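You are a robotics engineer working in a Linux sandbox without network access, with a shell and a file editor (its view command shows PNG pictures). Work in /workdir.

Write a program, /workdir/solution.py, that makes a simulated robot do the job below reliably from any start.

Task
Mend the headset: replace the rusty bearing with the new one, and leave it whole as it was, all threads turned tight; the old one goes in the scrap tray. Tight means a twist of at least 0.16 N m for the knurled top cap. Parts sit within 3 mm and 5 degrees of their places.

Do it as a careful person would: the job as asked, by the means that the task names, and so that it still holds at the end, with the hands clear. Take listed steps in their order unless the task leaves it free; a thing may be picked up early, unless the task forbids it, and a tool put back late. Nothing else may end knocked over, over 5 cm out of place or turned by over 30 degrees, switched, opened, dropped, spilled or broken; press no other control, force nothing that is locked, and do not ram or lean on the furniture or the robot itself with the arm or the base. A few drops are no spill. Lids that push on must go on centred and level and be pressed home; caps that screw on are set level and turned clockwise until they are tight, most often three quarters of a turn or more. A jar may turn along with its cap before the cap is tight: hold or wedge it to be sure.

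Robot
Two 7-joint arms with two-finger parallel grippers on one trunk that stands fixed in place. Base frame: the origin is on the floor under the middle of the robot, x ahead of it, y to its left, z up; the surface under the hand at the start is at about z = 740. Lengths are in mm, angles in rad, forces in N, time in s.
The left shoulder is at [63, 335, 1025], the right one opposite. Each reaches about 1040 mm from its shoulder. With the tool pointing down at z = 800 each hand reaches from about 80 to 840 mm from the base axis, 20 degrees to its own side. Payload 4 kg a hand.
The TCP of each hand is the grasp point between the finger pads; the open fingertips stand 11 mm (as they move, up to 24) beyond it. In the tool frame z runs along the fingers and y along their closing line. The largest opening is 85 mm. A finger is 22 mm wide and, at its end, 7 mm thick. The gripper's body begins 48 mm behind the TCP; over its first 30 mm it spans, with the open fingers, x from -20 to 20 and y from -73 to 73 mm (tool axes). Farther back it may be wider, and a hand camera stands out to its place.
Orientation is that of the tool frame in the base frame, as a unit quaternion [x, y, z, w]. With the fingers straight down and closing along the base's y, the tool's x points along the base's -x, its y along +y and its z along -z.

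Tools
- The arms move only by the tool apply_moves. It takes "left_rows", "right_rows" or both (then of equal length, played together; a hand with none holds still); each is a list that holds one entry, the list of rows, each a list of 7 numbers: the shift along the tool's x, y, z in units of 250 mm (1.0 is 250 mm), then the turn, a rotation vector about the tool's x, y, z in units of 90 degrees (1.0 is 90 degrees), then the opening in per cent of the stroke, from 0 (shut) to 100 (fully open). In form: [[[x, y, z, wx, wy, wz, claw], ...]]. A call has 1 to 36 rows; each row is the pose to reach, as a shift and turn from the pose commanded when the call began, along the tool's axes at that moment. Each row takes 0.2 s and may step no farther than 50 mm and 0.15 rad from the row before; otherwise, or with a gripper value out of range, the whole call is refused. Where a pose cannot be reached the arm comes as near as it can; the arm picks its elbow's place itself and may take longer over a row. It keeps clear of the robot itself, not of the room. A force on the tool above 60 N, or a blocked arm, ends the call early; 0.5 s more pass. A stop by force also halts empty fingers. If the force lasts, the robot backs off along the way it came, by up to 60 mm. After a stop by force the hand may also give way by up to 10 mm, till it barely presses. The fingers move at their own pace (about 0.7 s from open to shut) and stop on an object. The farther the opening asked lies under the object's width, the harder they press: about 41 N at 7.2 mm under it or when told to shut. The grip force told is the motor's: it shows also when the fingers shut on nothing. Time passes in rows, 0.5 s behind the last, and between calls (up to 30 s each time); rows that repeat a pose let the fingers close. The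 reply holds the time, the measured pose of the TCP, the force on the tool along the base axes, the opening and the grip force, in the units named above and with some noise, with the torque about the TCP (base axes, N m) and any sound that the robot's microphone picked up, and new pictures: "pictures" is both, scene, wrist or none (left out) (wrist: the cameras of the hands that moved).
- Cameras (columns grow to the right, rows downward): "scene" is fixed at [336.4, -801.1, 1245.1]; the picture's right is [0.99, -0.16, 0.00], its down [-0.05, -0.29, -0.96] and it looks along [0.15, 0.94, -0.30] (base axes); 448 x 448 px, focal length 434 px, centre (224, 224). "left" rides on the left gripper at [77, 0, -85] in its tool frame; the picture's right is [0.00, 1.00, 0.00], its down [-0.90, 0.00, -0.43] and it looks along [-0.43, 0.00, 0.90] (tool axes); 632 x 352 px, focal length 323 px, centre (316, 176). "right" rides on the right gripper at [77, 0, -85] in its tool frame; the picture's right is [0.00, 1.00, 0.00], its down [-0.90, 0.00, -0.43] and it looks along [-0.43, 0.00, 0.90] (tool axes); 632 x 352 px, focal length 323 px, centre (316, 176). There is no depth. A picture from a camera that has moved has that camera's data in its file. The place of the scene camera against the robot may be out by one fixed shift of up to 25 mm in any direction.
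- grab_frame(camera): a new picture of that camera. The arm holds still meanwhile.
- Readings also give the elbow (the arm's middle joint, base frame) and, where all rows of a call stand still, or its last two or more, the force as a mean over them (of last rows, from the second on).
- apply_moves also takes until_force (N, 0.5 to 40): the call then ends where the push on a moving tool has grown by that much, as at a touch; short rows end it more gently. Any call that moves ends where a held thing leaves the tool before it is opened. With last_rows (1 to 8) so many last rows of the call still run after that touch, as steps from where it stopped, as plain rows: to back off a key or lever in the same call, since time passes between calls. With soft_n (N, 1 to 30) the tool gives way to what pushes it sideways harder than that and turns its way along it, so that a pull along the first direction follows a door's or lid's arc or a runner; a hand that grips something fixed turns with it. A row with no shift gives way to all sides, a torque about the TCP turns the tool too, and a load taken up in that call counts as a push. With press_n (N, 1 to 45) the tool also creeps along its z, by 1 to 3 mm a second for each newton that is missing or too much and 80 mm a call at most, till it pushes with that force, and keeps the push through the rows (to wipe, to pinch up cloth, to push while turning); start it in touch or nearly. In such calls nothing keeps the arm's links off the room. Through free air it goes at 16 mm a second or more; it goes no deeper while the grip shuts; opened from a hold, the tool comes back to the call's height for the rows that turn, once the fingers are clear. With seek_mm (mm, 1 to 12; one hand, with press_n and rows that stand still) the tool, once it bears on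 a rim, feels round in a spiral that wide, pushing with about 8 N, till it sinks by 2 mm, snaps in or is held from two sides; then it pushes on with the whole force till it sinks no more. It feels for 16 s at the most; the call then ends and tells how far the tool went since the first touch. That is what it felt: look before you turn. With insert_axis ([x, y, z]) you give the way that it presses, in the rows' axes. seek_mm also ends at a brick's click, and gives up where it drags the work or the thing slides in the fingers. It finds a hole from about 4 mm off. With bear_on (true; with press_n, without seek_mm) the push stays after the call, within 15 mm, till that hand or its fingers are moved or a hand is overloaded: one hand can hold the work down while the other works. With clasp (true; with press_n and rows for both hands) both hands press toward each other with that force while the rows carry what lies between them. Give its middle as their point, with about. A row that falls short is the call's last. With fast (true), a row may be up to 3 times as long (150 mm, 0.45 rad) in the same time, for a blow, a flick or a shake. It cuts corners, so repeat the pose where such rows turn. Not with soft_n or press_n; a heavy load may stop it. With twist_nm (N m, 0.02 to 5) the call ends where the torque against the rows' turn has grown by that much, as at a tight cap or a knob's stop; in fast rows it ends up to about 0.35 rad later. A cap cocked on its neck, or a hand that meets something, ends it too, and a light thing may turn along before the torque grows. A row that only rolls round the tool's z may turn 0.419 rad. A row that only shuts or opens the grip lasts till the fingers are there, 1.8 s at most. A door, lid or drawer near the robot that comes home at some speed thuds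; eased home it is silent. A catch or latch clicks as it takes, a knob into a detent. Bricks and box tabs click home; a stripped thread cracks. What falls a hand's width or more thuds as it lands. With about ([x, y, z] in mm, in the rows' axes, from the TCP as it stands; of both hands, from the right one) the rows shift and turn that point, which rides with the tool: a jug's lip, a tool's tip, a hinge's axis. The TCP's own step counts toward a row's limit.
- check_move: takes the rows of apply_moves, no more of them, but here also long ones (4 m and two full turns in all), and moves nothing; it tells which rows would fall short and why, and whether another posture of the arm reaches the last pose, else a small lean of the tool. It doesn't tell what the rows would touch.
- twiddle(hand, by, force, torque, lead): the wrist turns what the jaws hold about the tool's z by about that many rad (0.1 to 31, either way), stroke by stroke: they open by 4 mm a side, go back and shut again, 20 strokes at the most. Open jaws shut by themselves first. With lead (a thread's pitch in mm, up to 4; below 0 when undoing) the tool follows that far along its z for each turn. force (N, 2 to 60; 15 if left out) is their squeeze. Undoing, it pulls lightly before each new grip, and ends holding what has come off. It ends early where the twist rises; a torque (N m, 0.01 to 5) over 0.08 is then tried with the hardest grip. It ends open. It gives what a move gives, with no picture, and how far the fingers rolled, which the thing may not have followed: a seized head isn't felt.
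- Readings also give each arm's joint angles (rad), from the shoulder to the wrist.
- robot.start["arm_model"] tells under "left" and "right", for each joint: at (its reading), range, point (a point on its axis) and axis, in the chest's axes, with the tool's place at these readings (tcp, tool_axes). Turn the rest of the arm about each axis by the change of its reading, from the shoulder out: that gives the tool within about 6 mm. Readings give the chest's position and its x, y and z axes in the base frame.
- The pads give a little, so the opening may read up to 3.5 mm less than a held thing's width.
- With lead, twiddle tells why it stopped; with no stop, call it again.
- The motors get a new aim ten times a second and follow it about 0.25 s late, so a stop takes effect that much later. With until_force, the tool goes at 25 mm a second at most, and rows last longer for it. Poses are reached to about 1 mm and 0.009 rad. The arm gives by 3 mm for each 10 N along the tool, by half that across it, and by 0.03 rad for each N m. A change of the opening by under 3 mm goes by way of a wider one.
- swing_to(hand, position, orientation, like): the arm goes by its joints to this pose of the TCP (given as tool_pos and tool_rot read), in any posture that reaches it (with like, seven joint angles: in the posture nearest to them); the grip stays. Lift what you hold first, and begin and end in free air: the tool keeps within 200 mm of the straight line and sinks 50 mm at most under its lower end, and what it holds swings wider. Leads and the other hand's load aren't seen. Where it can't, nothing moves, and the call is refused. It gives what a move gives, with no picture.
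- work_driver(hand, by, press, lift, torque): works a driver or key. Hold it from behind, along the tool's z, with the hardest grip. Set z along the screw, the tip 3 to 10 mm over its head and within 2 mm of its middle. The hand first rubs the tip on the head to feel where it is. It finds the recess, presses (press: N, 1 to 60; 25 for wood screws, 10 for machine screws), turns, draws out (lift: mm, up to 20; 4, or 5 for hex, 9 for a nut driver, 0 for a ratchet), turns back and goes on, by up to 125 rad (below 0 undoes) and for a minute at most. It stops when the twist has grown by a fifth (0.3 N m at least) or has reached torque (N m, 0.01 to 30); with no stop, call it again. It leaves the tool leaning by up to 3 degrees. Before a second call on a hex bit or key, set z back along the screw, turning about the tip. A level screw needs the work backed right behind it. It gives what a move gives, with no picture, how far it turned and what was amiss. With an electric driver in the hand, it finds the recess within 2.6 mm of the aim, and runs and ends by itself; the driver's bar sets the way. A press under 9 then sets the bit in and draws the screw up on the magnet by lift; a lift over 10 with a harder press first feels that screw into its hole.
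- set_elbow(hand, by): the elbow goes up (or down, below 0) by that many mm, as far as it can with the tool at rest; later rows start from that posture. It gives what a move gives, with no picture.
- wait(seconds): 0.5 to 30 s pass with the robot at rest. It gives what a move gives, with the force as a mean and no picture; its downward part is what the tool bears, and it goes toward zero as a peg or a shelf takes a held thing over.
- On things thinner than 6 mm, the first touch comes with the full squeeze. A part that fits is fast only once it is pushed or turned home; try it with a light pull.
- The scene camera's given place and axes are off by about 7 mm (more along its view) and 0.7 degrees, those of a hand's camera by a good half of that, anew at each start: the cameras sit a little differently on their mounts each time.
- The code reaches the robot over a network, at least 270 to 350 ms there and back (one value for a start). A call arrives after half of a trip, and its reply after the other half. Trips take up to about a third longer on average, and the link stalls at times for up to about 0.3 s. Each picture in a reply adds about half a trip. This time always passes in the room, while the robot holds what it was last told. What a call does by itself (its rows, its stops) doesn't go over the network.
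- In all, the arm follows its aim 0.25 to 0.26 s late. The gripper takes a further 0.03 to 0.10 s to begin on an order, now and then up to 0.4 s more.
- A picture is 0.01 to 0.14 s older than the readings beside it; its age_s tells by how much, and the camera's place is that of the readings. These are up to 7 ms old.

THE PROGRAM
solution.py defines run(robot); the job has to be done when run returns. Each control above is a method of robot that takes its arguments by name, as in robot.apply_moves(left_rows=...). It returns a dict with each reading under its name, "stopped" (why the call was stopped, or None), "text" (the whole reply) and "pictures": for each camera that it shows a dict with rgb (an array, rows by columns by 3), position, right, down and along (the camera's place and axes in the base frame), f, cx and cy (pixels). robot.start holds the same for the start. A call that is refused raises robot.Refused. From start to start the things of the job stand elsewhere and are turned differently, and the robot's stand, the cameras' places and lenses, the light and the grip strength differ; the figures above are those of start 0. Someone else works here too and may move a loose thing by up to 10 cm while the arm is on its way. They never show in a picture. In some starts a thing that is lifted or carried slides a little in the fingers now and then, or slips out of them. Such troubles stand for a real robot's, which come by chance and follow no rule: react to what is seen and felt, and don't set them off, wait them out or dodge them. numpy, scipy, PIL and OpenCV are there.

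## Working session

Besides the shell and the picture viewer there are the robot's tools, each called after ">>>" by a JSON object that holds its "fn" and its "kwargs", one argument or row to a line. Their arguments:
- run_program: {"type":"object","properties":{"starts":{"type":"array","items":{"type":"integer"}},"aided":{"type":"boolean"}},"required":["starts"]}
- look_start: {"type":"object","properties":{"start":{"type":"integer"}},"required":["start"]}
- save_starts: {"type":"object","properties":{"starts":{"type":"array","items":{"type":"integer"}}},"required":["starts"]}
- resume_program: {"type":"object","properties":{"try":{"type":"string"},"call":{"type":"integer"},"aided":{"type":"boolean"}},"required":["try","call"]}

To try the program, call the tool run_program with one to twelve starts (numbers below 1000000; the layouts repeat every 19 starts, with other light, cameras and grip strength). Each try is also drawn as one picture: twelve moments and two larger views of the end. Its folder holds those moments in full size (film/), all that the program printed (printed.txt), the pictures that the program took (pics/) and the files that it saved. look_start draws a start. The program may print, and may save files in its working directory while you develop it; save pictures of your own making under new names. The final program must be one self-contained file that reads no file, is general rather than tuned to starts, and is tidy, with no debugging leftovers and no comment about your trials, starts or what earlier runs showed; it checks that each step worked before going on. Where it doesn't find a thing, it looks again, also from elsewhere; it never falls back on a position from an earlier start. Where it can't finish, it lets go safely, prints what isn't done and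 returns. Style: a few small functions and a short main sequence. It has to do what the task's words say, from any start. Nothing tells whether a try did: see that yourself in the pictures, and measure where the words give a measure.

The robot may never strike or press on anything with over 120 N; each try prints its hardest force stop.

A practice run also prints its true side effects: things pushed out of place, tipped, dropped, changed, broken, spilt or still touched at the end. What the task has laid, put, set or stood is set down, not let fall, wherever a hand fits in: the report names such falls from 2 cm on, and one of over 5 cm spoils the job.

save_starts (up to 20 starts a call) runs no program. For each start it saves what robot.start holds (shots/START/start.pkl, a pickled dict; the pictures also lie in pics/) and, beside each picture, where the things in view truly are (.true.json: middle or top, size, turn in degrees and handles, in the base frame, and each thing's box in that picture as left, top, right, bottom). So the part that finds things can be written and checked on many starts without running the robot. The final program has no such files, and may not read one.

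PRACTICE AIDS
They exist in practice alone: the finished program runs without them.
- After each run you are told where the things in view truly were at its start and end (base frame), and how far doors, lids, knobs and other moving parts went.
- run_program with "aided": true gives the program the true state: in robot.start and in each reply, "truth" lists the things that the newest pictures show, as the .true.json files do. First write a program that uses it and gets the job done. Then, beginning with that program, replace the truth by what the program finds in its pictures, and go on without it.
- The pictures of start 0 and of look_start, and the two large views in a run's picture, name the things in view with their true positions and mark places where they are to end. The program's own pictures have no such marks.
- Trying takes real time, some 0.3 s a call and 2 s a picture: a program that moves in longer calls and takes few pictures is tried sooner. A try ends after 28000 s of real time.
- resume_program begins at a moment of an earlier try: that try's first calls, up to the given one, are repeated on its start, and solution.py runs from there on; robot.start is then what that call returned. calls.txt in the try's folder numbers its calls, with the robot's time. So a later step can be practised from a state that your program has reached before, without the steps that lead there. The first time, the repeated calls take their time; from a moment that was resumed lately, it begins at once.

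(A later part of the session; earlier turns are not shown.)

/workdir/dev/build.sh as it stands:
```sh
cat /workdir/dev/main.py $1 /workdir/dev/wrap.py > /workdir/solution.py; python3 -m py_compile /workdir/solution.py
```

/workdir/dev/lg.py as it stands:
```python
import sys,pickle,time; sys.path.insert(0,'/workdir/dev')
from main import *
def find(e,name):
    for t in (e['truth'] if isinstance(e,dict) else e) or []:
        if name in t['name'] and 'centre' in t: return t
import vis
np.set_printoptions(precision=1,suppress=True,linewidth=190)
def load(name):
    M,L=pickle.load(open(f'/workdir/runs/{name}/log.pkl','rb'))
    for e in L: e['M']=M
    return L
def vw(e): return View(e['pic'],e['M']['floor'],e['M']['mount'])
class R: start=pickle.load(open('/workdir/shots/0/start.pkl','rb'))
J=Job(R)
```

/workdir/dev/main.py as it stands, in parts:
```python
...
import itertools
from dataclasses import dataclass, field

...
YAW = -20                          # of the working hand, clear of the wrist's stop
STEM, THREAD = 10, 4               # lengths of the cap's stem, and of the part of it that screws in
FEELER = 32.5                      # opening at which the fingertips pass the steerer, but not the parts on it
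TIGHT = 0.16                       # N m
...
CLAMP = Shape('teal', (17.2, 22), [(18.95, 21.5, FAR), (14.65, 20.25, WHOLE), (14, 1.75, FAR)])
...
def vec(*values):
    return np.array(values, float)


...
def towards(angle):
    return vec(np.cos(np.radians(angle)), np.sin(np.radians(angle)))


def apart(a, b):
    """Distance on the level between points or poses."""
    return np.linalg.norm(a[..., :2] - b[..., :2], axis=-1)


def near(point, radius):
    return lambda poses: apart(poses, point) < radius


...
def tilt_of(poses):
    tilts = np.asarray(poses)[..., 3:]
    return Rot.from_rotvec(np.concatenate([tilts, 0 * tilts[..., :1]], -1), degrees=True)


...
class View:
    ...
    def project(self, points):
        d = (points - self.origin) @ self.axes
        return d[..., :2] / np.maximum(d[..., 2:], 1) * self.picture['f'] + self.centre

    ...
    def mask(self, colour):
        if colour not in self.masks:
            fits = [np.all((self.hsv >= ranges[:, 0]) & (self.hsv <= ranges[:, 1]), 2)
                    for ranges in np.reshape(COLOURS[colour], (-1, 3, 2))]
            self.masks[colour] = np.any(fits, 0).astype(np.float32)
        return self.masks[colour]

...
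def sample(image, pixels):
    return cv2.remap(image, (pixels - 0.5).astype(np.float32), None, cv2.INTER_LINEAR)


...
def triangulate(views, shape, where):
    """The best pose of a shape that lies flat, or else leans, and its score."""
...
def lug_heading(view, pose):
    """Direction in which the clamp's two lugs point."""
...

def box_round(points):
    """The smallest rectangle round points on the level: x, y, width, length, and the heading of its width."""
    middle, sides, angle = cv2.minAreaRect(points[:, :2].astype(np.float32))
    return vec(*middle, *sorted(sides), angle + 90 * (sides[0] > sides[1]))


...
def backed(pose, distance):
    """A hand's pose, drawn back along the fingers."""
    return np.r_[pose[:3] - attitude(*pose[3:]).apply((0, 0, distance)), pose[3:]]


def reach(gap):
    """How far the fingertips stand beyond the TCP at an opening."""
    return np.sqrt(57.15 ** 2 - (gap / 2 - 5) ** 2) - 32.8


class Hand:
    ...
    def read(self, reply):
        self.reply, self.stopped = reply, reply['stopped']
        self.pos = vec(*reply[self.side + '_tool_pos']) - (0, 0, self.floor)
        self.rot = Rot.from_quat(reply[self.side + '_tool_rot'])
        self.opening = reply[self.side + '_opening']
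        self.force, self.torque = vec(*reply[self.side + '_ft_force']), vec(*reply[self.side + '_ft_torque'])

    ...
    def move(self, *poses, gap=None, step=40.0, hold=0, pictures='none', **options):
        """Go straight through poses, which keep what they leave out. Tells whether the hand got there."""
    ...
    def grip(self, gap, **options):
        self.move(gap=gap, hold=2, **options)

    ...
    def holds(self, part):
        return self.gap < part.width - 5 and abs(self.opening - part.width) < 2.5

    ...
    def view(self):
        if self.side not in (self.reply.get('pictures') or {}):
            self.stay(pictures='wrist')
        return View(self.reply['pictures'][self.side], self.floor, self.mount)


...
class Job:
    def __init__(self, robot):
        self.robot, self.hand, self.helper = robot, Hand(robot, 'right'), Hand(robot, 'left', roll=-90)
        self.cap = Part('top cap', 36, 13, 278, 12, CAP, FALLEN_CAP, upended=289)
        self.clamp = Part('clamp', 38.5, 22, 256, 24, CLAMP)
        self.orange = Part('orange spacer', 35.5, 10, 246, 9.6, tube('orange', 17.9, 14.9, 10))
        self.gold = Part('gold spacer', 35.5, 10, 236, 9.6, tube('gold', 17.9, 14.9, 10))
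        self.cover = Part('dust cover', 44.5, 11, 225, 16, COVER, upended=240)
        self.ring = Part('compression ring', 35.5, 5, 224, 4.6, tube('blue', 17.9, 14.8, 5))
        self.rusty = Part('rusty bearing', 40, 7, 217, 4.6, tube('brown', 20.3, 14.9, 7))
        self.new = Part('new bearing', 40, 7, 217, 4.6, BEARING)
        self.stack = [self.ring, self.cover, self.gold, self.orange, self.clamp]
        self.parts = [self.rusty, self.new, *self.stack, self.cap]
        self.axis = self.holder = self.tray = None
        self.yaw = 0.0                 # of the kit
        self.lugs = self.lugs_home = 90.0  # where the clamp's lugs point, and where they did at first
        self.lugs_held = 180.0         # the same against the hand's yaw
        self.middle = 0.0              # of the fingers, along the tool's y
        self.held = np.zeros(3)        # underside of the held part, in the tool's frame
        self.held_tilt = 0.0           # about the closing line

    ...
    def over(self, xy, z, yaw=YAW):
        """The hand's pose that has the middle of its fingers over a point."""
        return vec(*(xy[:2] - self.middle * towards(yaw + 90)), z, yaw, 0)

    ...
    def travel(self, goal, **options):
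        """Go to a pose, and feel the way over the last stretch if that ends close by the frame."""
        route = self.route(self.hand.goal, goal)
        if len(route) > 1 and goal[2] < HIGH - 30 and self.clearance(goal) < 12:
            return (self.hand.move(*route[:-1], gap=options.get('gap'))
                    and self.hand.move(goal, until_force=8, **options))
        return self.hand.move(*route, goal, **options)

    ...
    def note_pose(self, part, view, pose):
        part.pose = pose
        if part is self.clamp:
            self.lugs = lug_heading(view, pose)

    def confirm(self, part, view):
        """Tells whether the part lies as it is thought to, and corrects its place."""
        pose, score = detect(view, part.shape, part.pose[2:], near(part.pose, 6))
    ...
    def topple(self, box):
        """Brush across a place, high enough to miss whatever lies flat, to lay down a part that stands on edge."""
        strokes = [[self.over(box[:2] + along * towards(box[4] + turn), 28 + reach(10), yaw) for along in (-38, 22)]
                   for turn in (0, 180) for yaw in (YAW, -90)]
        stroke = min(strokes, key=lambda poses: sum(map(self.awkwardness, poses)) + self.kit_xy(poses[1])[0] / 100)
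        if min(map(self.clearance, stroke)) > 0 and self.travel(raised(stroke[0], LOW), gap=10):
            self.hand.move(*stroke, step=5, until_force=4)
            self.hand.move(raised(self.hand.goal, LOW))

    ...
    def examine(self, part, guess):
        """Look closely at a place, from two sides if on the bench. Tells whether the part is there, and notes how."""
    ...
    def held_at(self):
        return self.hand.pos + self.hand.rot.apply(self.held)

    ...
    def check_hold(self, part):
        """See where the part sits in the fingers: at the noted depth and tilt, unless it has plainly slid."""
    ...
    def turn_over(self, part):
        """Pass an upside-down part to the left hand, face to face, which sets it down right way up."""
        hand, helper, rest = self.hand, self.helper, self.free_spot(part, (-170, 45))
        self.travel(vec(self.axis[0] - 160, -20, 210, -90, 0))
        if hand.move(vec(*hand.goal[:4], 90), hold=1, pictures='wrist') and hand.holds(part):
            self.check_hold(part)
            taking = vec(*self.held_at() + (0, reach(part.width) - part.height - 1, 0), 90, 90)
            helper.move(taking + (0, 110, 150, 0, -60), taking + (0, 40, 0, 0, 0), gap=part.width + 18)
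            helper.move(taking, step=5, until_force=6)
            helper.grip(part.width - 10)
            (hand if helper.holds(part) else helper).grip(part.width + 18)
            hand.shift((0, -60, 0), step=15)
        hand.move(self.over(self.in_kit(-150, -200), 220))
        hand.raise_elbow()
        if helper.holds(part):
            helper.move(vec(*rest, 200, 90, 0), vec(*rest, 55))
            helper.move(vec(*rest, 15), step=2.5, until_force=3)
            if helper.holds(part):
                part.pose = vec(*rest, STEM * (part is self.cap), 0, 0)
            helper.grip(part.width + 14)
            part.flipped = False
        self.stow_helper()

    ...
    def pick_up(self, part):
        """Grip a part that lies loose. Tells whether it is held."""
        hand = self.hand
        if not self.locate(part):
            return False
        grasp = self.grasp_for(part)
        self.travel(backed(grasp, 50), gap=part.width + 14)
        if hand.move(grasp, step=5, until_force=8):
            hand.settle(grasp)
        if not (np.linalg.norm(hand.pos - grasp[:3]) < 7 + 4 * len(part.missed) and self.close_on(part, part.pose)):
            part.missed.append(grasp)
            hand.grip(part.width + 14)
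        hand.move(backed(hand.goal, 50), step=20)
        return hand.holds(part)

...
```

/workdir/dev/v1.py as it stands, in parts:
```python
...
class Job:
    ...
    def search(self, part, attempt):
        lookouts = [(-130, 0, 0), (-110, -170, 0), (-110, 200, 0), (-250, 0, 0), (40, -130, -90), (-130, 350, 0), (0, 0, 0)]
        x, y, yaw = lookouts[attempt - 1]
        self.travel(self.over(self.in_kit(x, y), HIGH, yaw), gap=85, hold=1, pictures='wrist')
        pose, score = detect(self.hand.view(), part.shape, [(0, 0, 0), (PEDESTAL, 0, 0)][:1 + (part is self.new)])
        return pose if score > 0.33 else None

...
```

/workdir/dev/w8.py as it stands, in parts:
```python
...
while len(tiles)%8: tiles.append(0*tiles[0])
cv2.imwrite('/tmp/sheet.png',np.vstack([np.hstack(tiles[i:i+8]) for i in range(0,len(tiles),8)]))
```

>>> {"fn": "run_program", "kwargs": {
  "starts": [226,227,228,230,231,232,234,235,236,237,238,239],
  "aided": true
}}

```text
start 226: the program ran to its end; ended at 682 s after 193 calls; force stops 0; side effects: none; picture: runs/049_start226/film.png
truly, at the start (base frame, mm): new bearing middle [466.0, -220.0, 765.0], turned -90.0 degrees; black dust cover middle [651.0, -90.0, 982.0], turned -90.0 degrees; gold steerer spacer middle [651.0, -90.0, 993.0], turned -90.0 degrees; orange steerer spacer middle [651.0, -90.0, 1003.0], turned -90.0 degrees; teal collar clamp middle [651.0, -83.0, 1019.0], turned -90.0 degrees; knurled top cap middle [651.0, -90.0, 1031.0], turned -90.0 degrees; rusty bearing middle [651.0, -90.0, 972.0], turned -90.0 degrees; scrap tray top [481.0, 250.0, 756.0], turned 90.0 degrees
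truly, at the end (base frame, mm): new bearing middle [466.0, -220.0, 765.0], turned -90.0 degrees; black dust cover middle [651.0, -90.0, 982.0], turned -90.0 degrees; gold steerer spacer middle [471.0, 95.0, 757.0], turned 159.0 degrees; orange steerer spacer middle [471.0, 31.0, 757.0], turned 160.0 degrees; teal collar clamp middle [501.0, -292.0, 763.0], turned -83.0 degrees; knurled top cap middle [547.0, -220.0, 766.0], turned 130.0 degrees; rusty bearing middle [651.0, -90.0, 972.0], turned -90.0 degrees; scrap tray top [481.0, 250.0, 756.0], turned 90.0 degrees; purple scooter frame middle [651.0, 213.0, 890.0], turned -90.0 degrees
top cap lay [-122, 79] tilt 34 -> ok [-105, -130] tilt 0 36 s
clamp lay [-177, 31] tilt 90 -> ok [-151, -202] tilt 0 190 s
orange spacer lay [-144, 24] tilt 180 -> ok [-181, 121] tilt 180 34 s
gold spacer lay [-139, 23] tilt 180 -> ok [-181, 185] tilt 180 36 s
t 681.9 retries:

start 227: the program ran to its end; ended at 531 s after 154 calls; force stops 0; side effects: none; picture: runs/049_start227/film.png
truly, at the start (base frame, mm): new bearing middle [416.0, -220.0, 765.0], turned -90.0 degrees; black dust cover middle [601.0, -89.0, 982.0], turned -90.0 degrees; gold steerer spacer middle [601.0, -89.0, 993.0], turned -90.0 degrees; orange steerer spacer middle [601.0, -89.0, 1003.0], turned -90.0 degrees; teal collar clamp middle [601.0, -83.0, 1019.0], turned -90.0 degrees; knurled top cap middle [601.0, -89.0, 1031.0], turned -90.0 degrees; rusty bearing middle [601.0, -89.0, 972.0], turned -90.0 degrees; scrap tray top [431.0, 250.0, 756.0], turned 90.0 degrees; purple scooter frame middle [601.0, 213.0, 890.0], turned -90.0 degrees; scrap tray middle [431.0, 250.0, 764.0], turned -90.0 degrees
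truly, at the end (base frame, mm): new bearing middle [416.0, -220.0, 765.0], turned -90.0 degrees; black dust cover middle [601.0, -89.0, 982.0], turned -90.0 degrees; gold steerer spacer middle [420.0, 97.0, 757.0], turned -134.0 degrees; orange steerer spacer middle [422.0, 32.0, 757.0], turned 154.0 degrees; teal collar clamp middle [452.0, -292.0, 763.0], turned -90.0 degrees; knurled top cap middle [497.0, -221.0, 766.0], turned -148.0 degrees; rusty bearing middle [602.0, -89.0, 972.0], turned -90.0 degrees; scrap tray top [431.0, 250.0, 756.0], turned 90.0 degrees; purple scooter frame middle [601.0, 213.0, 890.0], turned -90.0 degrees
top cap lay [-150, 74] tilt 34 -> ok [-105, -133] tilt 0 39 s
clamp lay [-119, 1] tilt 180 -> ok [-150, -204] tilt 180 47 s
orange spacer lay [-131, 22] tilt 180 -> ok [-179, 120] tilt 180 36 s
gold spacer lay [-149, 2] tilt 0 -> ok [-181, 185] tilt 0 38 s
t 530.8 retries:

start 228: the program ran to its end; ended at 688 s after 195 calls; force stops 0; side effects: none; picture: runs/049_start228/film.png
truly, at the start (base frame, mm): new bearing middle [416.0, -220.0, 765.0], turned -90.0 degrees; black dust cover middle [601.0, -90.0, 982.0], turned -90.0 degrees; gold steerer spacer middle [601.0, -90.0, 993.0], turned -90.0 degrees; orange steerer spacer middle [601.0, -90.0, 1003.0], turned -90.0 degrees; teal collar clamp middle [601.0, -83.0, 1019.0], turned -90.0 degrees; knurled top cap middle [601.0, -90.0, 1031.0], turned -90.0 degrees; rusty bearing middle [601.0, -90.0, 972.0], turned -90.0 degrees; scrap tray top [431.0, 250.0, 756.0], turned 90.0 degrees; purple scooter frame middle [601.0, 213.0, 890.0], turned -90.0 degrees; scrap tray middle [431.0, 250.0, 764.0], turned -90.0 degrees
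truly, at the end (base frame, mm): new bearing middle [416.0, -220.0, 765.0], turned -90.0 degrees; black dust cover middle [601.0, -90.0, 982.0], turned -90.0 degrees; gold steerer spacer middle [421.0, 96.0, 757.0], turned 142.0 degrees; orange steerer spacer middle [421.0, 30.0, 757.0], turned 150.0 degrees; teal collar clamp middle [452.0, -295.0, 763.0], turned -88.0 degrees; knurled top cap middle [496.0, -220.0, 766.0], turned -99.0 degrees; rusty bearing middle [601.0, -90.0, 972.0], turned -90.0 degrees; scrap tray top [431.0, 250.0, 756.0], turned 90.0 degrees; purple scooter frame middle [601.0, 213.0, 890.0], turned -90.0 degrees
top cap lay [-132, 45] tilt 90 -> ok [-105, -130] tilt 0 173 s
clamp lay [-120, -4] tilt 180 -> ok [-149, -205] tilt 180 70 s
orange spacer lay [-130, 21] tilt 180 -> ok [-180, 120] tilt 180 35 s
gold spacer lay [-142, 22] tilt 180 -> ok [-181, 186] tilt 180 35 s
t 687.5 retries:

start 230: the program ran to its end; ended at 696 s after 195 calls; force stops 0; side effects: none; picture: runs/049_start230/film.png
truly, at the start (base frame, mm): new bearing middle [366.0, -220.0, 765.0], turned -90.0 degrees; black dust cover middle [551.0, -90.0, 982.0], turned -90.0 degrees; gold steerer spacer middle [551.0, -90.0, 993.0], turned -90.0 degrees; orange steerer spacer middle [551.0, -90.0, 1003.0], turned -90.0 degrees; teal collar clamp middle [551.0, -83.0, 1019.0], turned -90.0 degrees; knurled top cap middle [551.0, -90.0, 1031.0], turned -90.0 degrees; rusty bearing middle [551.0, -90.0, 972.0], turned -90.0 degrees; scrap tray top [381.0, 250.0, 756.0], turned 90.0 degrees; purple scooter frame middle [551.0, 213.0, 890.0], turned -90.0 degrees; scrap tray middle [381.0, 250.0, 764.0], turned -90.0 degrees; headset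 kit board middle [466.0, 80.0, 800.0], turned -90.0 degrees
truly, at the end (base frame, mm): new bearing middle [366.0, -220.0, 765.0], turned -90.0 degrees; black dust cover middle [551.0, -90.0, 982.0], turned -89.0 degrees; gold steerer spacer middle [371.0, 96.0, 757.0], turned 151.0 degrees; orange steerer spacer middle [370.0, 31.0, 757.0], turned -170.0 degrees; teal collar clamp middle [400.0, -292.0, 763.0], turned -89.0 degrees; knurled top cap middle [446.0, -220.0, 766.0], turned -92.0 degrees; rusty bearing middle [551.0, -89.0, 972.0], turned -90.0 degrees; scrap tray top [381.0, 250.0, 756.0], turned 90.0 degrees; purple scooter frame middle [551.0, 213.0, 890.0], turned -90.0 degrees
top cap lay [-139, 45] tilt 90 -> ok [-104, -131] tilt 0 167 s
clamp lay [-124, 2] tilt 180 -> ok [-150, -203] tilt 180 43 s
orange spacer lay [-131, 24] tilt 180 -> ok [-180, 120] tilt 180 36 s
gold spacer lay [-127, 23] tilt 180 -> ok [-179, 185] tilt 180 36 s
t 696.0 retries:

start 231: the program ran to its end; ended at 748 s after 218 calls; force stops 0; side effects: none; picture: runs/049_start231/film.png
truly, at the start (base frame, mm): new bearing middle [466.0, -220.0, 765.0], turned -90.0 degrees; black dust cover middle [651.0, -89.0, 982.0], turned -90.0 degrees; gold steerer spacer middle [651.0, -89.0, 993.0], turned -90.0 degrees; orange steerer spacer middle [651.0, -89.0, 1003.0], turned -90.0 degrees; teal collar clamp middle [651.0, -83.0, 1019.0], turned -90.0 degrees; knurled top cap middle [651.0, -89.0, 1031.0], turned -90.0 degrees; rusty bearing middle [651.0, -89.0, 972.0], turned -90.0 degrees; scrap tray top [481.0, 250.0, 756.0], turned 90.0 degrees; purple scooter frame middle [651.0, 213.0, 890.0], turned -90.0 degrees
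truly, at the end (base frame, mm): new bearing middle [466.0, -220.0, 765.0], turned -90.0 degrees; black dust cover middle [651.0, -89.0, 982.0], turned -91.0 degrees; gold steerer spacer middle [470.0, 96.0, 757.0], turned 143.0 degrees; orange steerer spacer middle [471.0, 31.0, 757.0], turned 136.0 degrees; teal collar clamp middle [502.0, -291.0, 763.0], turned -89.0 degrees; knurled top cap middle [546.0, -219.0, 766.0], turned -169.0 degrees; rusty bearing middle [651.0, -89.0, 972.0], turned -90.0 degrees; scrap tray top [481.0, 250.0, 756.0], turned 90.0 degrees; purple scooter frame middle [651.0, 213.0, 890.0], turned -90.0 degrees
top cap lay [-134, 20] tilt 180 -> ok [-105, -131] tilt 0 90 s
clamp lay [-142, 39] tilt 90 -> ok [-149, -203] tilt 180 192 s
orange spacer lay [-128, 22] tilt 180 -> ok [-180, 119] tilt 180 36 s
gold spacer lay [-142, 23] tilt 180 -> ok [-181, 184] tilt 180 43 s
t 747.5 retries:

start 232: the program ran to its end; ended at 1691 s after 618 calls; force stops 0; side effects: none; picture: runs/049_start232/film.png
truly, at the start (base frame, mm): new bearing middle [416.0, -170.0, 765.0], turned -90.0 degrees; black dust cover middle [601.0, -40.0, 982.0], turned -90.0 degrees; gold steerer spacer middle [601.0, -40.0, 993.0], turned -90.0 degrees; orange steerer spacer middle [601.0, -40.0, 1003.0], turned -90.0 degrees; teal collar clamp middle [601.0, -33.0, 1019.0], turned -90.0 degrees; knurled top cap middle [601.0, -40.0, 1031.0], turned -90.0 degrees; rusty bearing middle [601.0, -40.0, 972.0], turned -90.0 degrees; scrap tray top [431.0, 300.0, 756.0], turned 90.0 degrees; purple scooter frame middle [601.0, 263.0, 890.0], turned -90.0 degrees; scrap tray middle [431.0, 300.0, 764.0], turned -90.0 degrees
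truly, at the end (base frame, mm): new bearing middle [416.0, -170.0, 765.0], turned -90.0 degrees; black dust cover middle [602.0, -39.0, 982.0], turned -117.0 degrees; gold steerer spacer middle [602.0, -39.0, 993.0], turned -117.0 degrees; orange steerer spacer middle [602.0, -39.0, 1003.0], turned -118.0 degrees; teal collar clamp middle [531.0, 13.0, 769.0], turned -121.0 degrees; knurled top cap middle [496.0, -170.0, 766.0], turned -174.0 degrees; rusty bearing middle [601.0, -39.0, 972.0], turned -90.0 degrees; scrap tray top [431.0, 300.0, 756.0], turned 90.0 degrees; purple scooter frame middle [601.0, 263.0, 890.0], turned -90.0 degrees
top cap lay [-126, 80] tilt 34 -> ok [-105, -132] tilt 0 38 s
clamp lay [-80, 38] tilt 90 -> the clamp is not to be seen 1356 s
t 1691.3 retries:

start 234: the program ran to its end; ended at 760 s after 202 calls; force stops 0; side effects: none; picture: runs/049_start234/film.png
truly, at the start (base frame, mm): new bearing middle [316.0, -170.0, 765.0], turned -90.0 degrees; black dust cover middle [501.0, -40.0, 982.0], turned -90.0 degrees; gold steerer spacer middle [501.0, -40.0, 993.0], turned -90.0 degrees; orange steerer spacer middle [501.0, -40.0, 1003.0], turned -90.0 degrees; teal collar clamp middle [501.0, -33.0, 1019.0], turned -90.0 degrees; knurled top cap middle [501.0, -40.0, 1031.0], turned -90.0 degrees; rusty bearing middle [501.0, -40.0, 972.0], turned -90.0 degrees; scrap tray top [331.0, 300.0, 756.0], turned 90.0 degrees; purple scooter frame middle [501.0, 263.0, 890.0], turned -90.0 degrees
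truly, at the end (base frame, mm): new bearing middle [316.0, -170.0, 765.0], turned -90.0 degrees; black dust cover middle [501.0, -40.0, 982.0], turned -90.0 degrees; gold steerer spacer middle [321.0, 146.0, 757.0], turned 154.0 degrees; orange steerer spacer middle [321.0, 81.0, 757.0], turned 134.0 degrees; teal collar clamp middle [353.0, -243.0, 763.0], turned -92.0 degrees; knurled top cap middle [397.0, -169.0, 766.0], turned -97.0 degrees; rusty bearing middle [501.0, -40.0, 972.0], turned -90.0 degrees; scrap tray top [331.0, 300.0, 756.0], turned 90.0 degrees; purple scooter frame middle [501.0, 263.0, 890.0], turned -90.0 degrees
top cap lay [-138, 44] tilt 90 -> ok [-105, -130] tilt 0 124 s
clamp lay [-139, 40] tilt 90 -> ok [-150, -204] tilt 180 183 s
orange spacer lay [-137, 24] tilt 180 -> ok [-181, 120] tilt 180 38 s
gold spacer lay [-140, 25] tilt 180 -> ok [-181, 185] tilt 180 38 s
t 759.6 retries:

start 235: the program ran to its end; ended at 571 s after 168 calls; force stops 0; side effects: none; picture: runs/049_start235/film.png
truly, at the start (base frame, mm): new bearing middle [466.0, -220.0, 765.0], turned -90.0 degrees; black dust cover middle [651.0, -90.0, 982.0], turned -90.0 degrees; gold steerer spacer middle [651.0, -90.0, 993.0], turned -90.0 degrees; orange steerer spacer middle [651.0, -90.0, 1003.0], turned -90.0 degrees; teal collar clamp middle [651.0, -83.0, 1019.0], turned -90.0 degrees; knurled top cap middle [651.0, -90.0, 1031.0], turned -90.0 degrees; rusty bearing middle [651.0, -90.0, 972.0], turned -90.0 degrees; scrap tray top [481.0, 250.0, 756.0], turned 90.0 degrees; purple scooter frame middle [651.0, 213.0, 890.0], turned -90.0 degrees
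truly, at the end (base frame, mm): new bearing middle [466.0, -220.0, 765.0], turned -90.0 degrees; black dust cover middle [651.0, -90.0, 982.0], turned -90.0 degrees; gold steerer spacer middle [471.0, 95.0, 757.0], turned 157.0 degrees; orange steerer spacer middle [471.0, 31.0, 757.0], turned 159.0 degrees; teal collar clamp middle [502.0, -292.0, 763.0], turned -90.0 degrees; knurled top cap middle [546.0, -220.0, 766.0], turned -114.0 degrees; rusty bearing middle [651.0, -90.0, 972.0], turned -90.0 degrees; scrap tray top [481.0, 250.0, 756.0], turned 90.0 degrees; purple scooter frame middle [651.0, 213.0, 890.0], turned -90.0 degrees
top cap lay [-136, 16] tilt 180 -> ok [-104, -131] tilt 0 86 s
clamp lay [-130, -1] tilt 180 -> ok [-148, -203] tilt 180 43 s
orange spacer lay [-139, 23] tilt 180 -> ok [-180, 120] tilt 180 38 s
gold spacer lay [-126, 24] tilt 180 -> ok [-180, 184] tilt 180 36 s
t 571.2 retries:

start 236: the program ran to its end; ended at 904 s after 258 calls; force stops 0; side effects: none; picture: runs/049_start236/film.png
truly, at the start (base frame, mm): new bearing middle [316.0, -170.0, 765.0], turned -90.0 degrees; black dust cover middle [501.0, -40.0, 982.0], turned -90.0 degrees; gold steerer spacer middle [501.0, -40.0, 993.0], turned -90.0 degrees; orange steerer spacer middle [501.0, -40.0, 1003.0], turned -90.0 degrees; teal collar clamp middle [501.0, -33.0, 1019.0], turned -90.0 degrees; knurled top cap middle [501.0, -40.0, 1031.0], turned -90.0 degrees; rusty bearing middle [501.0, -40.0, 972.0], turned -90.0 degrees; scrap tray top [331.0, 300.0, 756.0], turned 90.0 degrees; purple scooter frame middle [501.0, 263.0, 890.0], turned -90.0 degrees; headset kit board middle [416.0, 130.0, 800.0], turned -90.0 degrees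; scrap tray middle [331.0, 300.0, 764.0], turned -90.0 degrees
truly, at the end (base frame, mm): new bearing middle [316.0, -170.0, 765.0], turned -90.0 degrees; black dust cover middle [501.0, -40.0, 982.0], turned -90.0 degrees; gold steerer spacer middle [319.0, 145.0, 757.0], turned -126.0 degrees; orange steerer spacer middle [320.0, 81.0, 757.0], turned 138.0 degrees; teal collar clamp middle [353.0, -243.0, 763.0], turned -88.0 degrees; knurled top cap middle [396.0, -170.0, 766.0], turned -112.0 degrees; rusty bearing middle [501.0, -40.0, 972.0], turned -90.0 degrees; scrap tray top [331.0, 300.0, 756.0], turned 90.0 degrees; purple scooter frame middle [501.0, 263.0, 890.0], turned -90.0 degrees
top cap lay [-128, 12] tilt 180 -> ok [-106, -131] tilt 0 99 s
clamp lay [-85, 34] tilt 90 -> ok [-149, -204] tilt 0 220 s
orange spacer lay [-138, 25] tilt 180 -> ok [-182, 120] tilt 180 39 s
gold spacer lay [-111, 46] tilt 90 -> ok [-183, 184] tilt 180 140 s
t 904.1 retries:

start 237: the program ran to its end; ended at 1010 s after 261 calls; force stops 0; side effects: none; picture: runs/049_start237/film.png
truly, at the start (base frame, mm): new bearing middle [316.0, -170.0, 765.0], turned -90.0 degrees; black dust cover middle [501.0, -40.0, 982.0], turned -90.0 degrees; gold steerer spacer middle [501.0, -40.0, 993.0], turned -90.0 degrees; orange steerer spacer middle [501.0, -40.0, 1003.0], turned -90.0 degrees; teal collar clamp middle [501.0, -33.0, 1019.0], turned -90.0 degrees; knurled top cap middle [501.0, -40.0, 1031.0], turned -90.0 degrees; rusty bearing middle [501.0, -40.0, 972.0], turned -90.0 degrees; scrap tray top [331.0, 300.0, 756.0], turned 90.0 degrees; purple scooter frame middle [501.0, 263.0, 890.0], turned -90.0 degrees
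truly, at the end (base frame, mm): new bearing middle [316.0, -170.0, 765.0], turned -90.0 degrees; black dust cover middle [501.0, -40.0, 982.0], turned -89.0 degrees; gold steerer spacer middle [322.0, 144.0, 757.0], turned 145.0 degrees; orange steerer spacer middle [321.0, 80.0, 757.0], turned -169.0 degrees; teal collar clamp middle [350.0, -244.0, 763.0], turned -87.0 degrees; knurled top cap middle [396.0, -169.0, 766.0], turned 150.0 degrees; rusty bearing middle [501.0, -40.0, 972.0], turned -90.0 degrees; scrap tray top [331.0, 300.0, 756.0], turned 90.0 degrees; purple scooter frame middle [501.0, 263.0, 890.0], turned -90.0 degrees
top cap lay [-99, 46] tilt 90 -> ok [-104, -129] tilt 0 152 s
clamp lay [-94, 37] tilt 90 -> ok [-150, -204] tilt 0 215 s
orange spacer lay [-135, 46] tilt 90 -> ok [-180, 120] tilt 180 234 s
gold spacer lay [-142, 24] tilt 180 -> ok [-179, 184] tilt 180 35 s
t 1009.9 retries:

start 238: the program ran to its end; ended at 866 s after 248 calls; force stops 0; side effects: none; picture: runs/049_start238/film.png
truly, at the start (base frame, mm): new bearing middle [316.0, -120.0, 765.0], turned -90.0 degrees; black dust cover middle [501.0, 10.0, 982.0], turned -90.0 degrees; gold steerer spacer middle [501.0, 10.0, 993.0], turned -90.0 degrees; orange steerer spacer middle [501.0, 10.0, 1003.0], turned -90.0 degrees; teal collar clamp middle [501.0, 17.0, 1019.0], turned -90.0 degrees; knurled top cap middle [501.0, 10.0, 1031.0], turned -90.0 degrees; rusty bearing middle [501.0, 10.0, 972.0], turned -90.0 degrees; scrap tray top [331.0, 350.0, 756.0], turned 90.0 degrees; purple scooter frame middle [501.0, 313.0, 890.0], turned -90.0 degrees
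truly, at the end (base frame, mm): new bearing middle [316.0, -120.0, 765.0], turned -90.0 degrees; black dust cover middle [501.0, 11.0, 982.0], turned -90.0 degrees; gold steerer spacer middle [322.0, 196.0, 757.0], turned -143.0 degrees; orange steerer spacer middle [323.0, 131.0, 757.0], turned 143.0 degrees; teal collar clamp middle [351.0, -193.0, 763.0], turned -91.0 degrees; knurled top cap middle [396.0, -119.0, 766.0], turned 150.0 degrees; rusty bearing middle [501.0, 10.0, 972.0], turned -90.0 degrees; scrap tray top [331.0, 350.0, 756.0], turned 90.0 degrees; purple scooter frame middle [501.0, 313.0, 890.0], turned -90.0 degrees
top cap lay [-131, 23] tilt 180 -> ok [-105, -131] tilt 0 87 s
clamp lay [-96, 45] tilt 90 -> ok [-149, -205] tilt 180 199 s
orange spacer lay [-133, 23] tilt 180 -> ok [-178, 119] tilt 180 37 s
gold spacer lay [-109, 49] tilt 90 -> ok [-179, 184] tilt 180 145 s
t 866.2 retries:

start 239: the program ran to its end; ended at 819 s after 230 calls; force stops 0; side effects: none; picture: runs/049_start239/film.png
truly, at the start (base frame, mm): new bearing middle [316.0, -170.0, 765.0], turned -90.0 degrees; black dust cover middle [501.0, -40.0, 982.0], turned -90.0 degrees; gold steerer spacer middle [501.0, -40.0, 993.0], turned -90.0 degrees; orange steerer spacer middle [501.0, -40.0, 1003.0], turned -90.0 degrees; teal collar clamp middle [501.0, -33.0, 1019.0], turned -90.0 degrees; knurled top cap middle [501.0, -40.0, 1031.0], turned -90.0 degrees; rusty bearing middle [501.0, -40.0, 972.0], turned -90.0 degrees; scrap tray top [331.0, 300.0, 756.0], turned 90.0 degrees; purple scooter frame middle [501.0, 263.0, 890.0], turned -90.0 degrees; headset kit board middle [416.0, 130.0, 800.0], turned -90.0 degrees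; scrap tray middle [331.0, 300.0, 764.0], turned -90.0 degrees
truly, at the end (base frame, mm): new bearing middle [316.0, -170.0, 765.0], turned -90.0 degrees; black dust cover middle [501.0, -40.0, 982.0], turned -90.0 degrees; gold steerer spacer middle [322.0, 146.0, 757.0], turned 149.0 degrees; orange steerer spacer middle [322.0, 80.0, 757.0], turned 148.0 degrees; teal collar clamp middle [352.0, -243.0, 763.0], turned -91.0 degrees; knurled top cap middle [396.0, -169.0, 766.0], turned -45.0 degrees; rusty bearing middle [500.0, -40.0, 972.0], turned -90.0 degrees; scrap tray top [331.0, 300.0, 756.0], turned 90.0 degrees; purple scooter frame middle [501.0, 263.0, 890.0], turned -90.0 degrees
top cap lay [-143, 47] tilt 90 -> ok [-105, -130] tilt 0 174 s
clamp lay [-90, 44] tilt 90 -> ok [-149, -204] tilt 180 198 s
orange spacer lay [-138, 23] tilt 180 -> ok [-179, 119] tilt 180 33 s
gold spacer lay [-132, 25] tilt 180 -> ok [-180, 185] tilt 180 37 s
t 819.2 retries:
```

```bash
cd /workdir; n=$(grep -n "> bring(clamp,park)" runs/049_start232/trace.txt | head -1 | cut -d: -f1); sed -n "$n,\$p" runs/049_start232/trace.txt | grep -vE "^ *#" | grep -E "triang|pose|topple|pick_up =|feel_top =" | cut -c1-130 | head -30; python3 - <<'EOF'
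import sys,glob,os; sys.path.insert(0,'/workdir/dev')
from lg import *
rows={}
for d in sorted(glob.glob('/workdir/runs/046_*'))+sorted(glob.glob('/workdir/runs/049_*'))[:3]:
    L=load(os.path.basename(d)); done=set()
    for e in L:
        for key in ('new bearing','compression','clamp'):
            t=find(e,key)
            if not t or not e['ctx'] or not e['ctx'][-1].startswith('examine') or key not in e['ctx'][-1] or 10<t['tilt']<170: continue
            k=(key,t['tilt']>90)
            v=vw(e); px=v.project(vec(*t['centre'])-(0,0,752))
            if k in done or not(60<px[0]<570 and 50<px[1]<300): continue
            done.add(k)
            im=cv2.getRectSubPix(v.rgb[...,::-1].astype(np.uint8),(100,100),tuple(map(float,px))); im=cv2.resize(im,(180,180))
            cv2.putText(im,f"t{t['tilt']}",(2,12),0,0.45,(0,255,255),1); rows.setdefault(k,[]).append(im)
out=[]
for key in ('new bearing','compression','clamp'):
    r=[]
    for f in (False,True): r+=(rows.get((key,f),[])+[np.zeros((180,180,3),np.uint8)]*4)[:4]
    out.append(np.hstack(r))
cv2.imwrite('/tmp/sheet.png',np.vstack(out))
EOF
```

```text
 < feel_top = 255.88
    < triangulate((view,view),teal,where) = ([521.9, -0.2, 0.0, 0.0, 0.0],0.20)
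     pose None flipped False TRUE [522.0, -1.0] z-8..43 yaw 176.0 tilt 90
    < triangulate((view,view),teal,where) = ([511.2, 2.4, 0.0, 0.0, 0.0],0.19)
     pose None flipped False TRUE [522.0, -1.0] z-8..43 yaw 176.0 tilt 90
    < triangulate((view,view),teal,where) = ([519.3, -0.1, 4.0, 0.0, 0.0],0.20)
     pose None flipped False TRUE [522.0, -1.0] z-8..43 yaw 176.0 tilt 90
    < triangulate((view,view),teal,where) = ([515.5, -21.8, 10.0, 0.0, 0.0],0.28)
     pose None flipped False TRUE [522.0, -1.0] z-8..43 yaw 176.0 tilt 90
    < triangulate((view,view),teal,where) = ([513.9, 2.6, 10.0, 0.0, 0.0],0.20)
     pose None flipped False TRUE [522.0, -1.0] z-8..43 yaw 176.0 tilt 90
    < triangulate((view,view),teal,where) = ([520.9, -7.1, 6.7, -24.6, -2.7],0.22)
     pose None flipped False TRUE [522.0, -1.0] z-8..43 yaw 176.0 tilt 90
    < triangulate((view,view),teal,where) = ([517.4, 6.8, 4.0, 0.0, 0.0],0.24)
     pose None flipped False TRUE [522.0, -1.0] z-8..43 yaw 176.0 tilt 90
    < triangulate((view,view),teal,where) = ([516.7, 6.9, 4.0, 0.0, 0.0],0.26)
     pose None flipped False TRUE [522.0, -1.0] z-8..43 yaw 176.0 tilt 90
    < triangulate((view,view),teal,where) = ([515.3, -20.4, 10.0, 0.0, 0.0],0.29)
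     pose None flipped False TRUE [522.0, -1.0] z-8..43 yaw 176.0 tilt 90
    < triangulate((view,view),teal,where) = ([519.5, 1.1, 4.0, 0.0, 0.0],0.19)
     pose None flipped False TRUE [522.0, -1.0] z-8..43 yaw 176.0 tilt 90
   > topple([516.5, 0.1, 25.5, 49.0, 85.7])
 < pick_up = False
 < feel_top = 255.08
    < triangulate((view,view),teal,where) = ([519.3, -0.2, 4.0, 0.0, 0.0],0.20)
     pose None flipped False TRUE [522.0, -1.0] z-8..43 yaw 176.0 tilt 90
    < triangulate((view,view),teal,where) = ([516.6, 0.0, 10.0, 0.0, 0.0],0.27)
     pose None flipped False TRUE [522.0, -1.0] z-8..43 yaw 176.0 tilt 90
    < triangulate((view,view),teal,where) = ([519.3, -0.0, 4.0, 0.0, 0.0],0.20)
     pose None flipped False TRUE [522.0, -1.0] z-8..43 yaw 176.0 tilt 90
```

View /tmp/sheet.png

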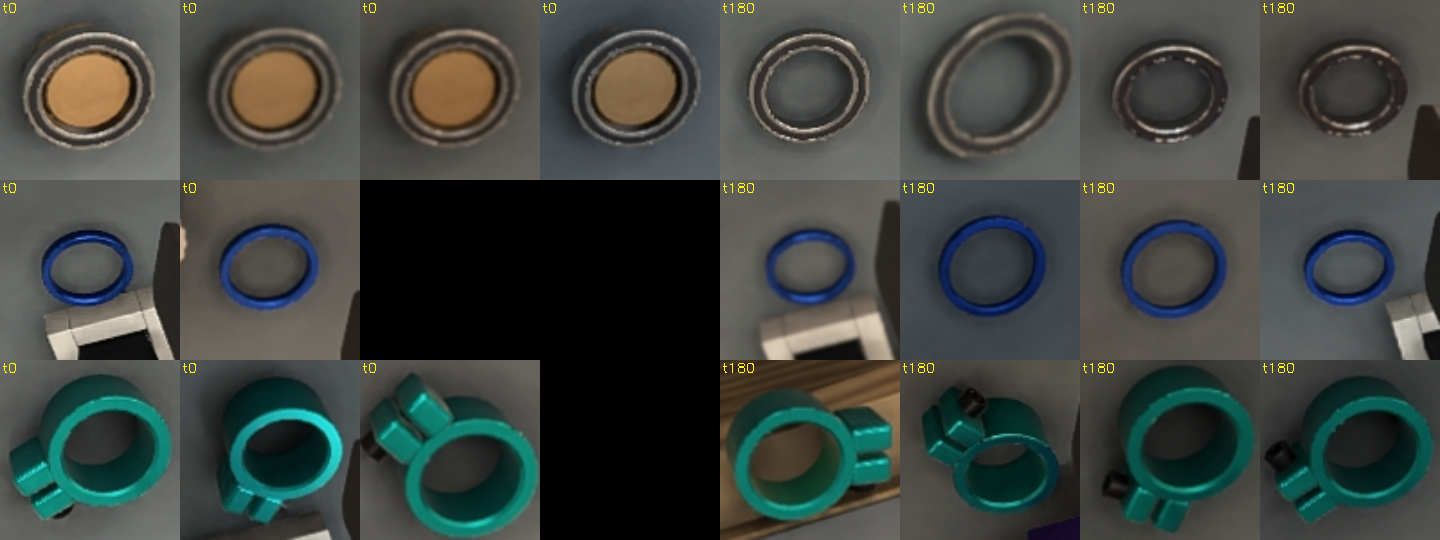

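```bash
cd /workdir/dev; cat > x4.py <<'EOF'
from lg import *
import glob,os,re,json
out=[]
for d in sorted(glob.glob('/workdir/runs/04[679]_*')):
    name=os.path.basename(d)
    if 'examine(clamp' not in open(d+'/trace.txt').read(): continue
    L=load(name); i=0; n=0
    while i<len(L)-1:
        a,b=L[i],L[i+1]
        if a.get('ctx') and a['ctx'][-1].startswith('examine(clamp') and a['ctx']==b['ctx']:
            t=find(a,'clamp') or find(b,'clamp'); g=vec(*json.loads(re.search(r'\[.*?\]',a['ctx'][-1]).group(0)))
            if t and abs(t['tilt']-90)>40 and apart(g,vec(*t['centre']))<25 and n<2: out.append((name,i,g,a,b,t)); n+=1
            i+=2
        else: i+=1
res=[]
for name,i,g,a,b,t in out:
    views=[vw(a),vw(b)]; pose,score=triangulate(views,CLAMP,near(g,25))
    if score>.3: res.append((name,i,a,b,t,pose))
pickle.dump(res,open('clamppairs.pkl','wb'))
EOF
time python3 x4.py; cat > x5.py <<'EOF'
from lg import *
for name,i,a,b,t,pose in sorted(pickle.load(open('clamppairs.pkl','rb')),key=lambda r:r[4]['tilt']):
    views=[vw(a),vw(b)]; lugs=lug_heading(views[-1],pose); r=[]
    for side in (1,-1):
        grid=np.mgrid[23:28:1.5,11:16:1.5,11:15:1.5].reshape(3,-1).T*(1,side,1)
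        pts=(tilt_of(pose)*Rot.from_euler('z',lugs,degrees=True)).apply(grid)+pose[:3]
        r.append([sample(v.mask('black'),v.project(pts[None])).mean() for v in views])
    print(name,i,t['tilt'],np.round(np.ravel(r)*100),round(float(np.mean(r[0])-np.mean(r[1])),2))
EOF
python3 x5.py; cd ..; n=$(grep -n "> topple" runs/049_start232/trace.txt | head -1 | cut -d: -f1); sed -n "$n,\$p" runs/049_start232/trace.txt | grep -A4 "> topple" | cut -c1-130 | head -24;  sed -n "$n,\$p" runs/049_start232/trace.txt | grep -B3 -A9 "locate = True" | cut -c1-130 | head -40
```

```text
046_start147 26 0 [32. 55.  9.  8.] 0.35
046_start251 22 0 [ 4. 53. 43. 10.] 0.02
047_start202 52 0 [ 98. 100.   0.  19.] 0.89
047_start202 57 0 [100.  81.   0.  36.] 0.72
047_start210 63 0 [97. 87.  0. 14.] 0.85
049_start226 52 0 [30.  0. 17. 60.] -0.24
049_start236 61 0 [22. 91.  8.  0.] 0.53
049_start237 60 0 [22. 93.  7.  0.] 0.54
046_start240 22 23 [100.  97.  26.  24.] 0.74
046_start221 23 180 [ 9. 19. 20. 30.] -0.11
046_start221 25 180 [ 9. 18. 16. 24.] -0.07
046_start256 39 180 [ 0.  6. 96. 95.] -0.92
049_start227 25 180 [ 0.  6. 98. 39.] -0.66
049_start228 38 180 [  0.   0. 100.  64.] -0.82
049_start228 43 180 [  0.   0. 100.  56.] -0.78
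049_start230 42 180 [  0.   0. 100.  92.] -0.96
049_start231 48 180 [ 1.  0. 99. 95.] -0.97
049_start234 54 180 [ 16.  50.  99. 100.] -0.66
049_start235 27 180 [ 0.  0. 98. 99.] -0.98
049_start238 57 180 [74. 30. 17.  0.] 0.44
049_start239 62 180 [100.  31.  23.   0.] 0.54
   > topple([516.5, 0.1, 25.5, 49.0, 85.7])
  < locate = False
 < pick_up = False
 > feel_top(clamp)
  #113 t500.5    [602.2, -41.7, 320.4] [-89.8, 0.1] F 1.1  op 32.7 j1 0.56   PIC53
--
   > topple([516.6, 0.2, 25.9, 48.8, 86.4])
  < locate = False
 < pick_up = False
 > feel_top(clamp)
  #157 t699.7    [600.3, -40.3, 321.4] [-89.8, 0.1] F 0.1  op 32.8 j1 0.618   PIC84
    < triangulate((view,view),teal,where) = ([515.0, -20.7, 10.0, 0.0, 0.0],0.30)
   < examine = True
     pose [515.0, -20.7, 10.0, 0.0, 0.0] flipped False TRUE [522.0, -1.0] z-8..43 yaw 176.0 tilt 90
  < locate = True
  #199 t892.6    [485.8, -71.7, 78.6] [-152.5, 41.6] F 0.9  op 52.6 j1 0.665   
  #200 t895.7    [504.7, -69.9, 54.9] [-101.9, 57.0] F 1.1  op 52.6 j1 -0.075   
  #201 t898.5   until_f=8 [513.9, -28.8, 25.2] [-101.9, 57.0] F 0.8  op 52.6 j1 0.002   
  #202 t899.8    [513.8, -28.9, 26.9] [-101.9, 56.9] F 0.6  op 52.6 j1 0.002   
  #203 t901.2    [513.9, -28.6, 25.7] [-101.8, 56.9] F 1.2  op 52.6 j1 0.002   
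  #204 t902.6    [512.5, -28.4, 26.9] [-101.9, 57.3] F 0.8  op 52.6 j1 0.0   
  #205 t904.0    [513.2, -28.8, 26.8] [-102.3, 57.0] F 0.7  op 52.6 j1 0.0   
  #206 t905.4    [513.0, -28.8, 26.7] [-102.3, 57.0] F 1.2  op 28.9 j1 0.0   
  #207 t906.9    [513.3, -29.0, 26.7] [-101.8, 57.0] F 1.3  op 52.8 j1 -0.002   
--
    < triangulate((view,view),teal,where) = ([519.9, 7.0, 4.7, -7.0, 8.7],0.38)
   < examine = True
     pose [519.9, 7.0, 4.7, -7.0, 8.7] flipped False TRUE [528.0, 3.0] z-8..43 yaw -174.0 tilt 90
  < locate = True
  #248 t1000.4    [497.0, -125.2, 131.1] [-210.4, -0.0] F 0.7  op 53.0 j1 1.094   
  #249 t1003.6   until_f=8 [506.0, -86.0, 113.3] [-166.2, 6.0] F 1.1  op 53.0 j1 1.246 row 7 : TOUCH  
  #250 t1005.0   until_f=8 [506.4, -86.6, 112.3] [-164.4, 6.6] F 0.9  op 53.0 j1 1.251 row 3 : TOUCH  
  #251 t1006.5    [506.5, -86.7, 112.2] [-164.3, 6.6] F 0.5  op 53.0 j1 1.251   
  #252 t1008.0    [500.0, -86.8, 162.7] [-164.5, 6.6] F 1.0  op 53.4 j1 1.264   
 < pick_up = False
 > pick_up(clamp)
  > locate(clamp)
   > examine(clamp,[519.9, 7.0, 4.7, -7.0, 8.7])
--
    < triangulate((view,view),teal,where) = ([519.7, 6.5, 5.2, -7.2, 10.2],0.38)
   < examine = True
     pose [519.7, 6.5, 5.2, -7.2, 10.2] flipped False TRUE [528.0, 3.0] z-8..43 yaw -174.0 tilt 90
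  < locate = True
  #290 t1074.3    [493.1, -121.2, 133.0] [-210.1, -0.1] F 1.0  op 53.1 j1 1.107   
  #291 t1075.5  set_e hand=right by=300 [493.2, -121.2, 133.0] [-210.1, -0.1] F 0.8  op 53.1 j1 1.107   
  #292 t1079.0   until_f=8 [505.9, -83.8, 97.8] [-174.6, 0.4] F 0.2  op 52.8 j1 1.194 row 13 : TOUCH  
  #293 t1080.5    [506.3, -84.0, 97.6] [-174.6, 0.3] F 2.4 Tz -0.15 op 53.5 j1 1.196   
  #294 t1082.0    [505.4, -82.5, 147.2] [-174.2, -0.0] F 0.8  op 52.7 j1 1.197   
 < pick_up = False
 > pick_up(clamp)
  > locate(clamp)
real	0m38.699s
user	0m38.164s
sys	0m0.564s
```

```bash
cd /workdir; cp dev/main.py dev/v10c.py; cat > /tmp/ed7.py <<'EOF'
p='/workdir/dev/main.py'; s=open(p).read()
def rep(a,b):
    global s
    assert s.count(a)==1,(s.count(a),a)
    s=s.replace(a,b)
rep('''        strokes = [[self.over(box[:2] + along * towards(box[4] + turn), 28 + reach(10), yaw) for along in (-38, 22)]
                   for turn in (0, 180) for yaw in (YAW, -90)]
''','''        strokes = [[backed(vec(*box[:2] + along * towards(way), 28 + abs(lean) / 6, yaw, lean), reach(10))
                    for along in (-38, 22)]
                   for way in box[4] + vec(0, 180) for yaw, lean in ((YAW, 0), (-90, 0), (YAW, -25))]
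''')
rep('''        self.travel(backed(grasp, 50), gap=part.width + 14)
        if hand.move(grasp, step=5, until_force=8):
''','''        if self.travel(backed(grasp, 50), gap=part.width + 14) and hand.move(grasp, step=5, until_force=8):
''')
rep('''def box_round(points):''','''def bolt_side(view, pose, lugs):
    """On which side of its lugs the clamp's black bolt head shows: from 1 if it lies right way up, to -1 if not."""
    turn = tilt_of(pose) * Rot.from_euler('z', lugs, degrees=True)
    head = np.mgrid[23:28:1.5, 11:16:1.5, 11:15:1.5].reshape(3, -1).T
    sides = np.array([turn.apply(head * (1, side, 1)) + pose[:3] for side in (1, -1)])
    left, right = sample(view.mask('black'), view.project(sides)).mean(1)
    return left - right


def box_round(points):''')
rep('''            self.lugs = lug_heading(view, pose)

    def confirm''','''            self.lugs = lug_heading(view, pose)
            part.flipped = bolt_side(view, pose, self.lugs) < (0 if part.flipped else -0.6)

    def confirm''')
rep("from dataclasses import dataclass, field","from dataclasses import dataclass, field, replace")
rep('''FEELER = 32.5 ''','''LUG = 13                           # how far the clamp's lugs stand out
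FEELER = 32.5 ''')
rep('''        self.travel(vec(self.axis[0] - 160, -20, 210, -90, 0))
        if hand.move(vec(*hand.goal[:4], 90), hold=1, pictures='wrist') and hand.holds(part):
            self.check_hold(part)
            taking = vec(*self.held_at() + (0, reach(part.width) - part.height - 1, 0), 90, 90)
            helper.move(taking + (0, 110, 150, 0, -60), taking + (0, 40, 0, 0, 0), gap=part.width + 18)
            helper.move(taking, step=5, until_force=6)
            helper.grip(part.width - 10)
            (hand if helper.holds(part) else helper).grip(part.width + 18)
''','''        lug = LUG * (part is self.clamp)
        crosswise = replace(part, width=part.width + lug)  # as the left hand grips it
        self.travel(vec(self.axis[0] - 160, -20, 210, -90, 0))
        if hand.move(vec(*hand.goal[:4], 90), hold=1, pictures='wrist') and hand.holds(part):
            self.check_hold(part)
            middle = self.held_at() - hand.rot.apply((lug / 2 * towards(self.lugs_held)[0], 0, 0))
            taking = vec(*middle + (0, reach(crosswise.width) - min(part.height + 1, 18), 0), 90, 90)
            helper.move(taking + (0, 110, 150, 0, -60), taking + (0, 40, 0, 0, 0), gap=crosswise.width + 18)
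            helper.move(taking, step=5, until_force=6)
            helper.grip(crosswise.width - 10)
            (hand if helper.holds(crosswise) else helper).grip(crosswise.width + 18)
''')
rep('''        if helper.holds(part):
            helper.move(vec(*rest, 200, 90, 0), vec(*rest, 55))
            helper.move(vec(*rest, 15), step=2.5, until_force=3)
            if helper.holds(part):
                part.pose = vec(*rest, STEM * (part is self.cap), 0, 0)
            helper.grip(part.width + 14)
''','''        if helper.holds(crosswise):
            helper.move(vec(*rest, 200, 90, 0), vec(*rest, 55))
            helper.move(vec(*rest, 15), step=2.5, until_force=3)
            if helper.holds(crosswise):
                part.pose = vec(*rest, STEM * (part is self.cap), 0, 0)
            helper.grip(crosswise.width + 14)
''')
open(p,'w').write(s)
EOF
python3 /tmp/ed7.py; awk 'length>120' dev/main.py; cd dev; cat > x6.py <<'EOF'
from lg import *
import glob,os,re,json
res={}
for d in sorted(glob.glob('/workdir/runs/03[6-9]_*')+glob.glob('/workdir/runs/04[0679]_*')):
    name=os.path.basename(d)
    if not os.path.exists(d+'/trace.txt'): continue
    lines=open(d+'/trace.txt').read().split('\n'); L=None; pic=None
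    for k,l in enumerate(lines):
        m=re.search(r'PIC(\d+)',l)
        if m: pic=int(m.group(1))
        if ('< confirm = True' in l or '< examine = True' in l) and 'pose [' in lines[k+1]:
            L=L or load(name); e=L[pic]
            if not any('(clamp' in c for c in e['ctx']): continue
            pose=vec(*json.loads(re.search(r'\[.*?\]',lines[k+1]).group(0)))
            if len(pose)!=5: continue
            t=find(e,'clamp'); v=vw(e); s=bolt_side(v,pose,lug_heading(v,pose))
            res.setdefault((l.split()[1],None if not t else round(t['tilt']/90)*90),[]).append((round(float(s),2),name[:3]+name[9:],pic))
for k,v in res.items():
    v.sort(); print(k,len(v),[x[0] for x in v][:40], v[:3])
EOF
time python3 x6.py
```

```text
Traceback (most recent call last):
  File "/workdir/dev/x6.py", line 12, in <module>
    L=L or load(name); e=L[pic]
           ~~~~^^^^^^
  File "/workdir/dev/lg.py", line 9, in load
    M,L=pickle.load(open(f'/workdir/runs/{name}/log.pkl','rb'))
                    ~~~~^^^^^^^^^^^^^^^^^^^^^^^^^^^^^^^^^^^^^^
FileNotFoundError: [Errno 2] No such file or directory: '/workdir/runs/036_start118/log.pkl'

real	0m0.427s
user	0m0.541s
sys	0m0.058s
```

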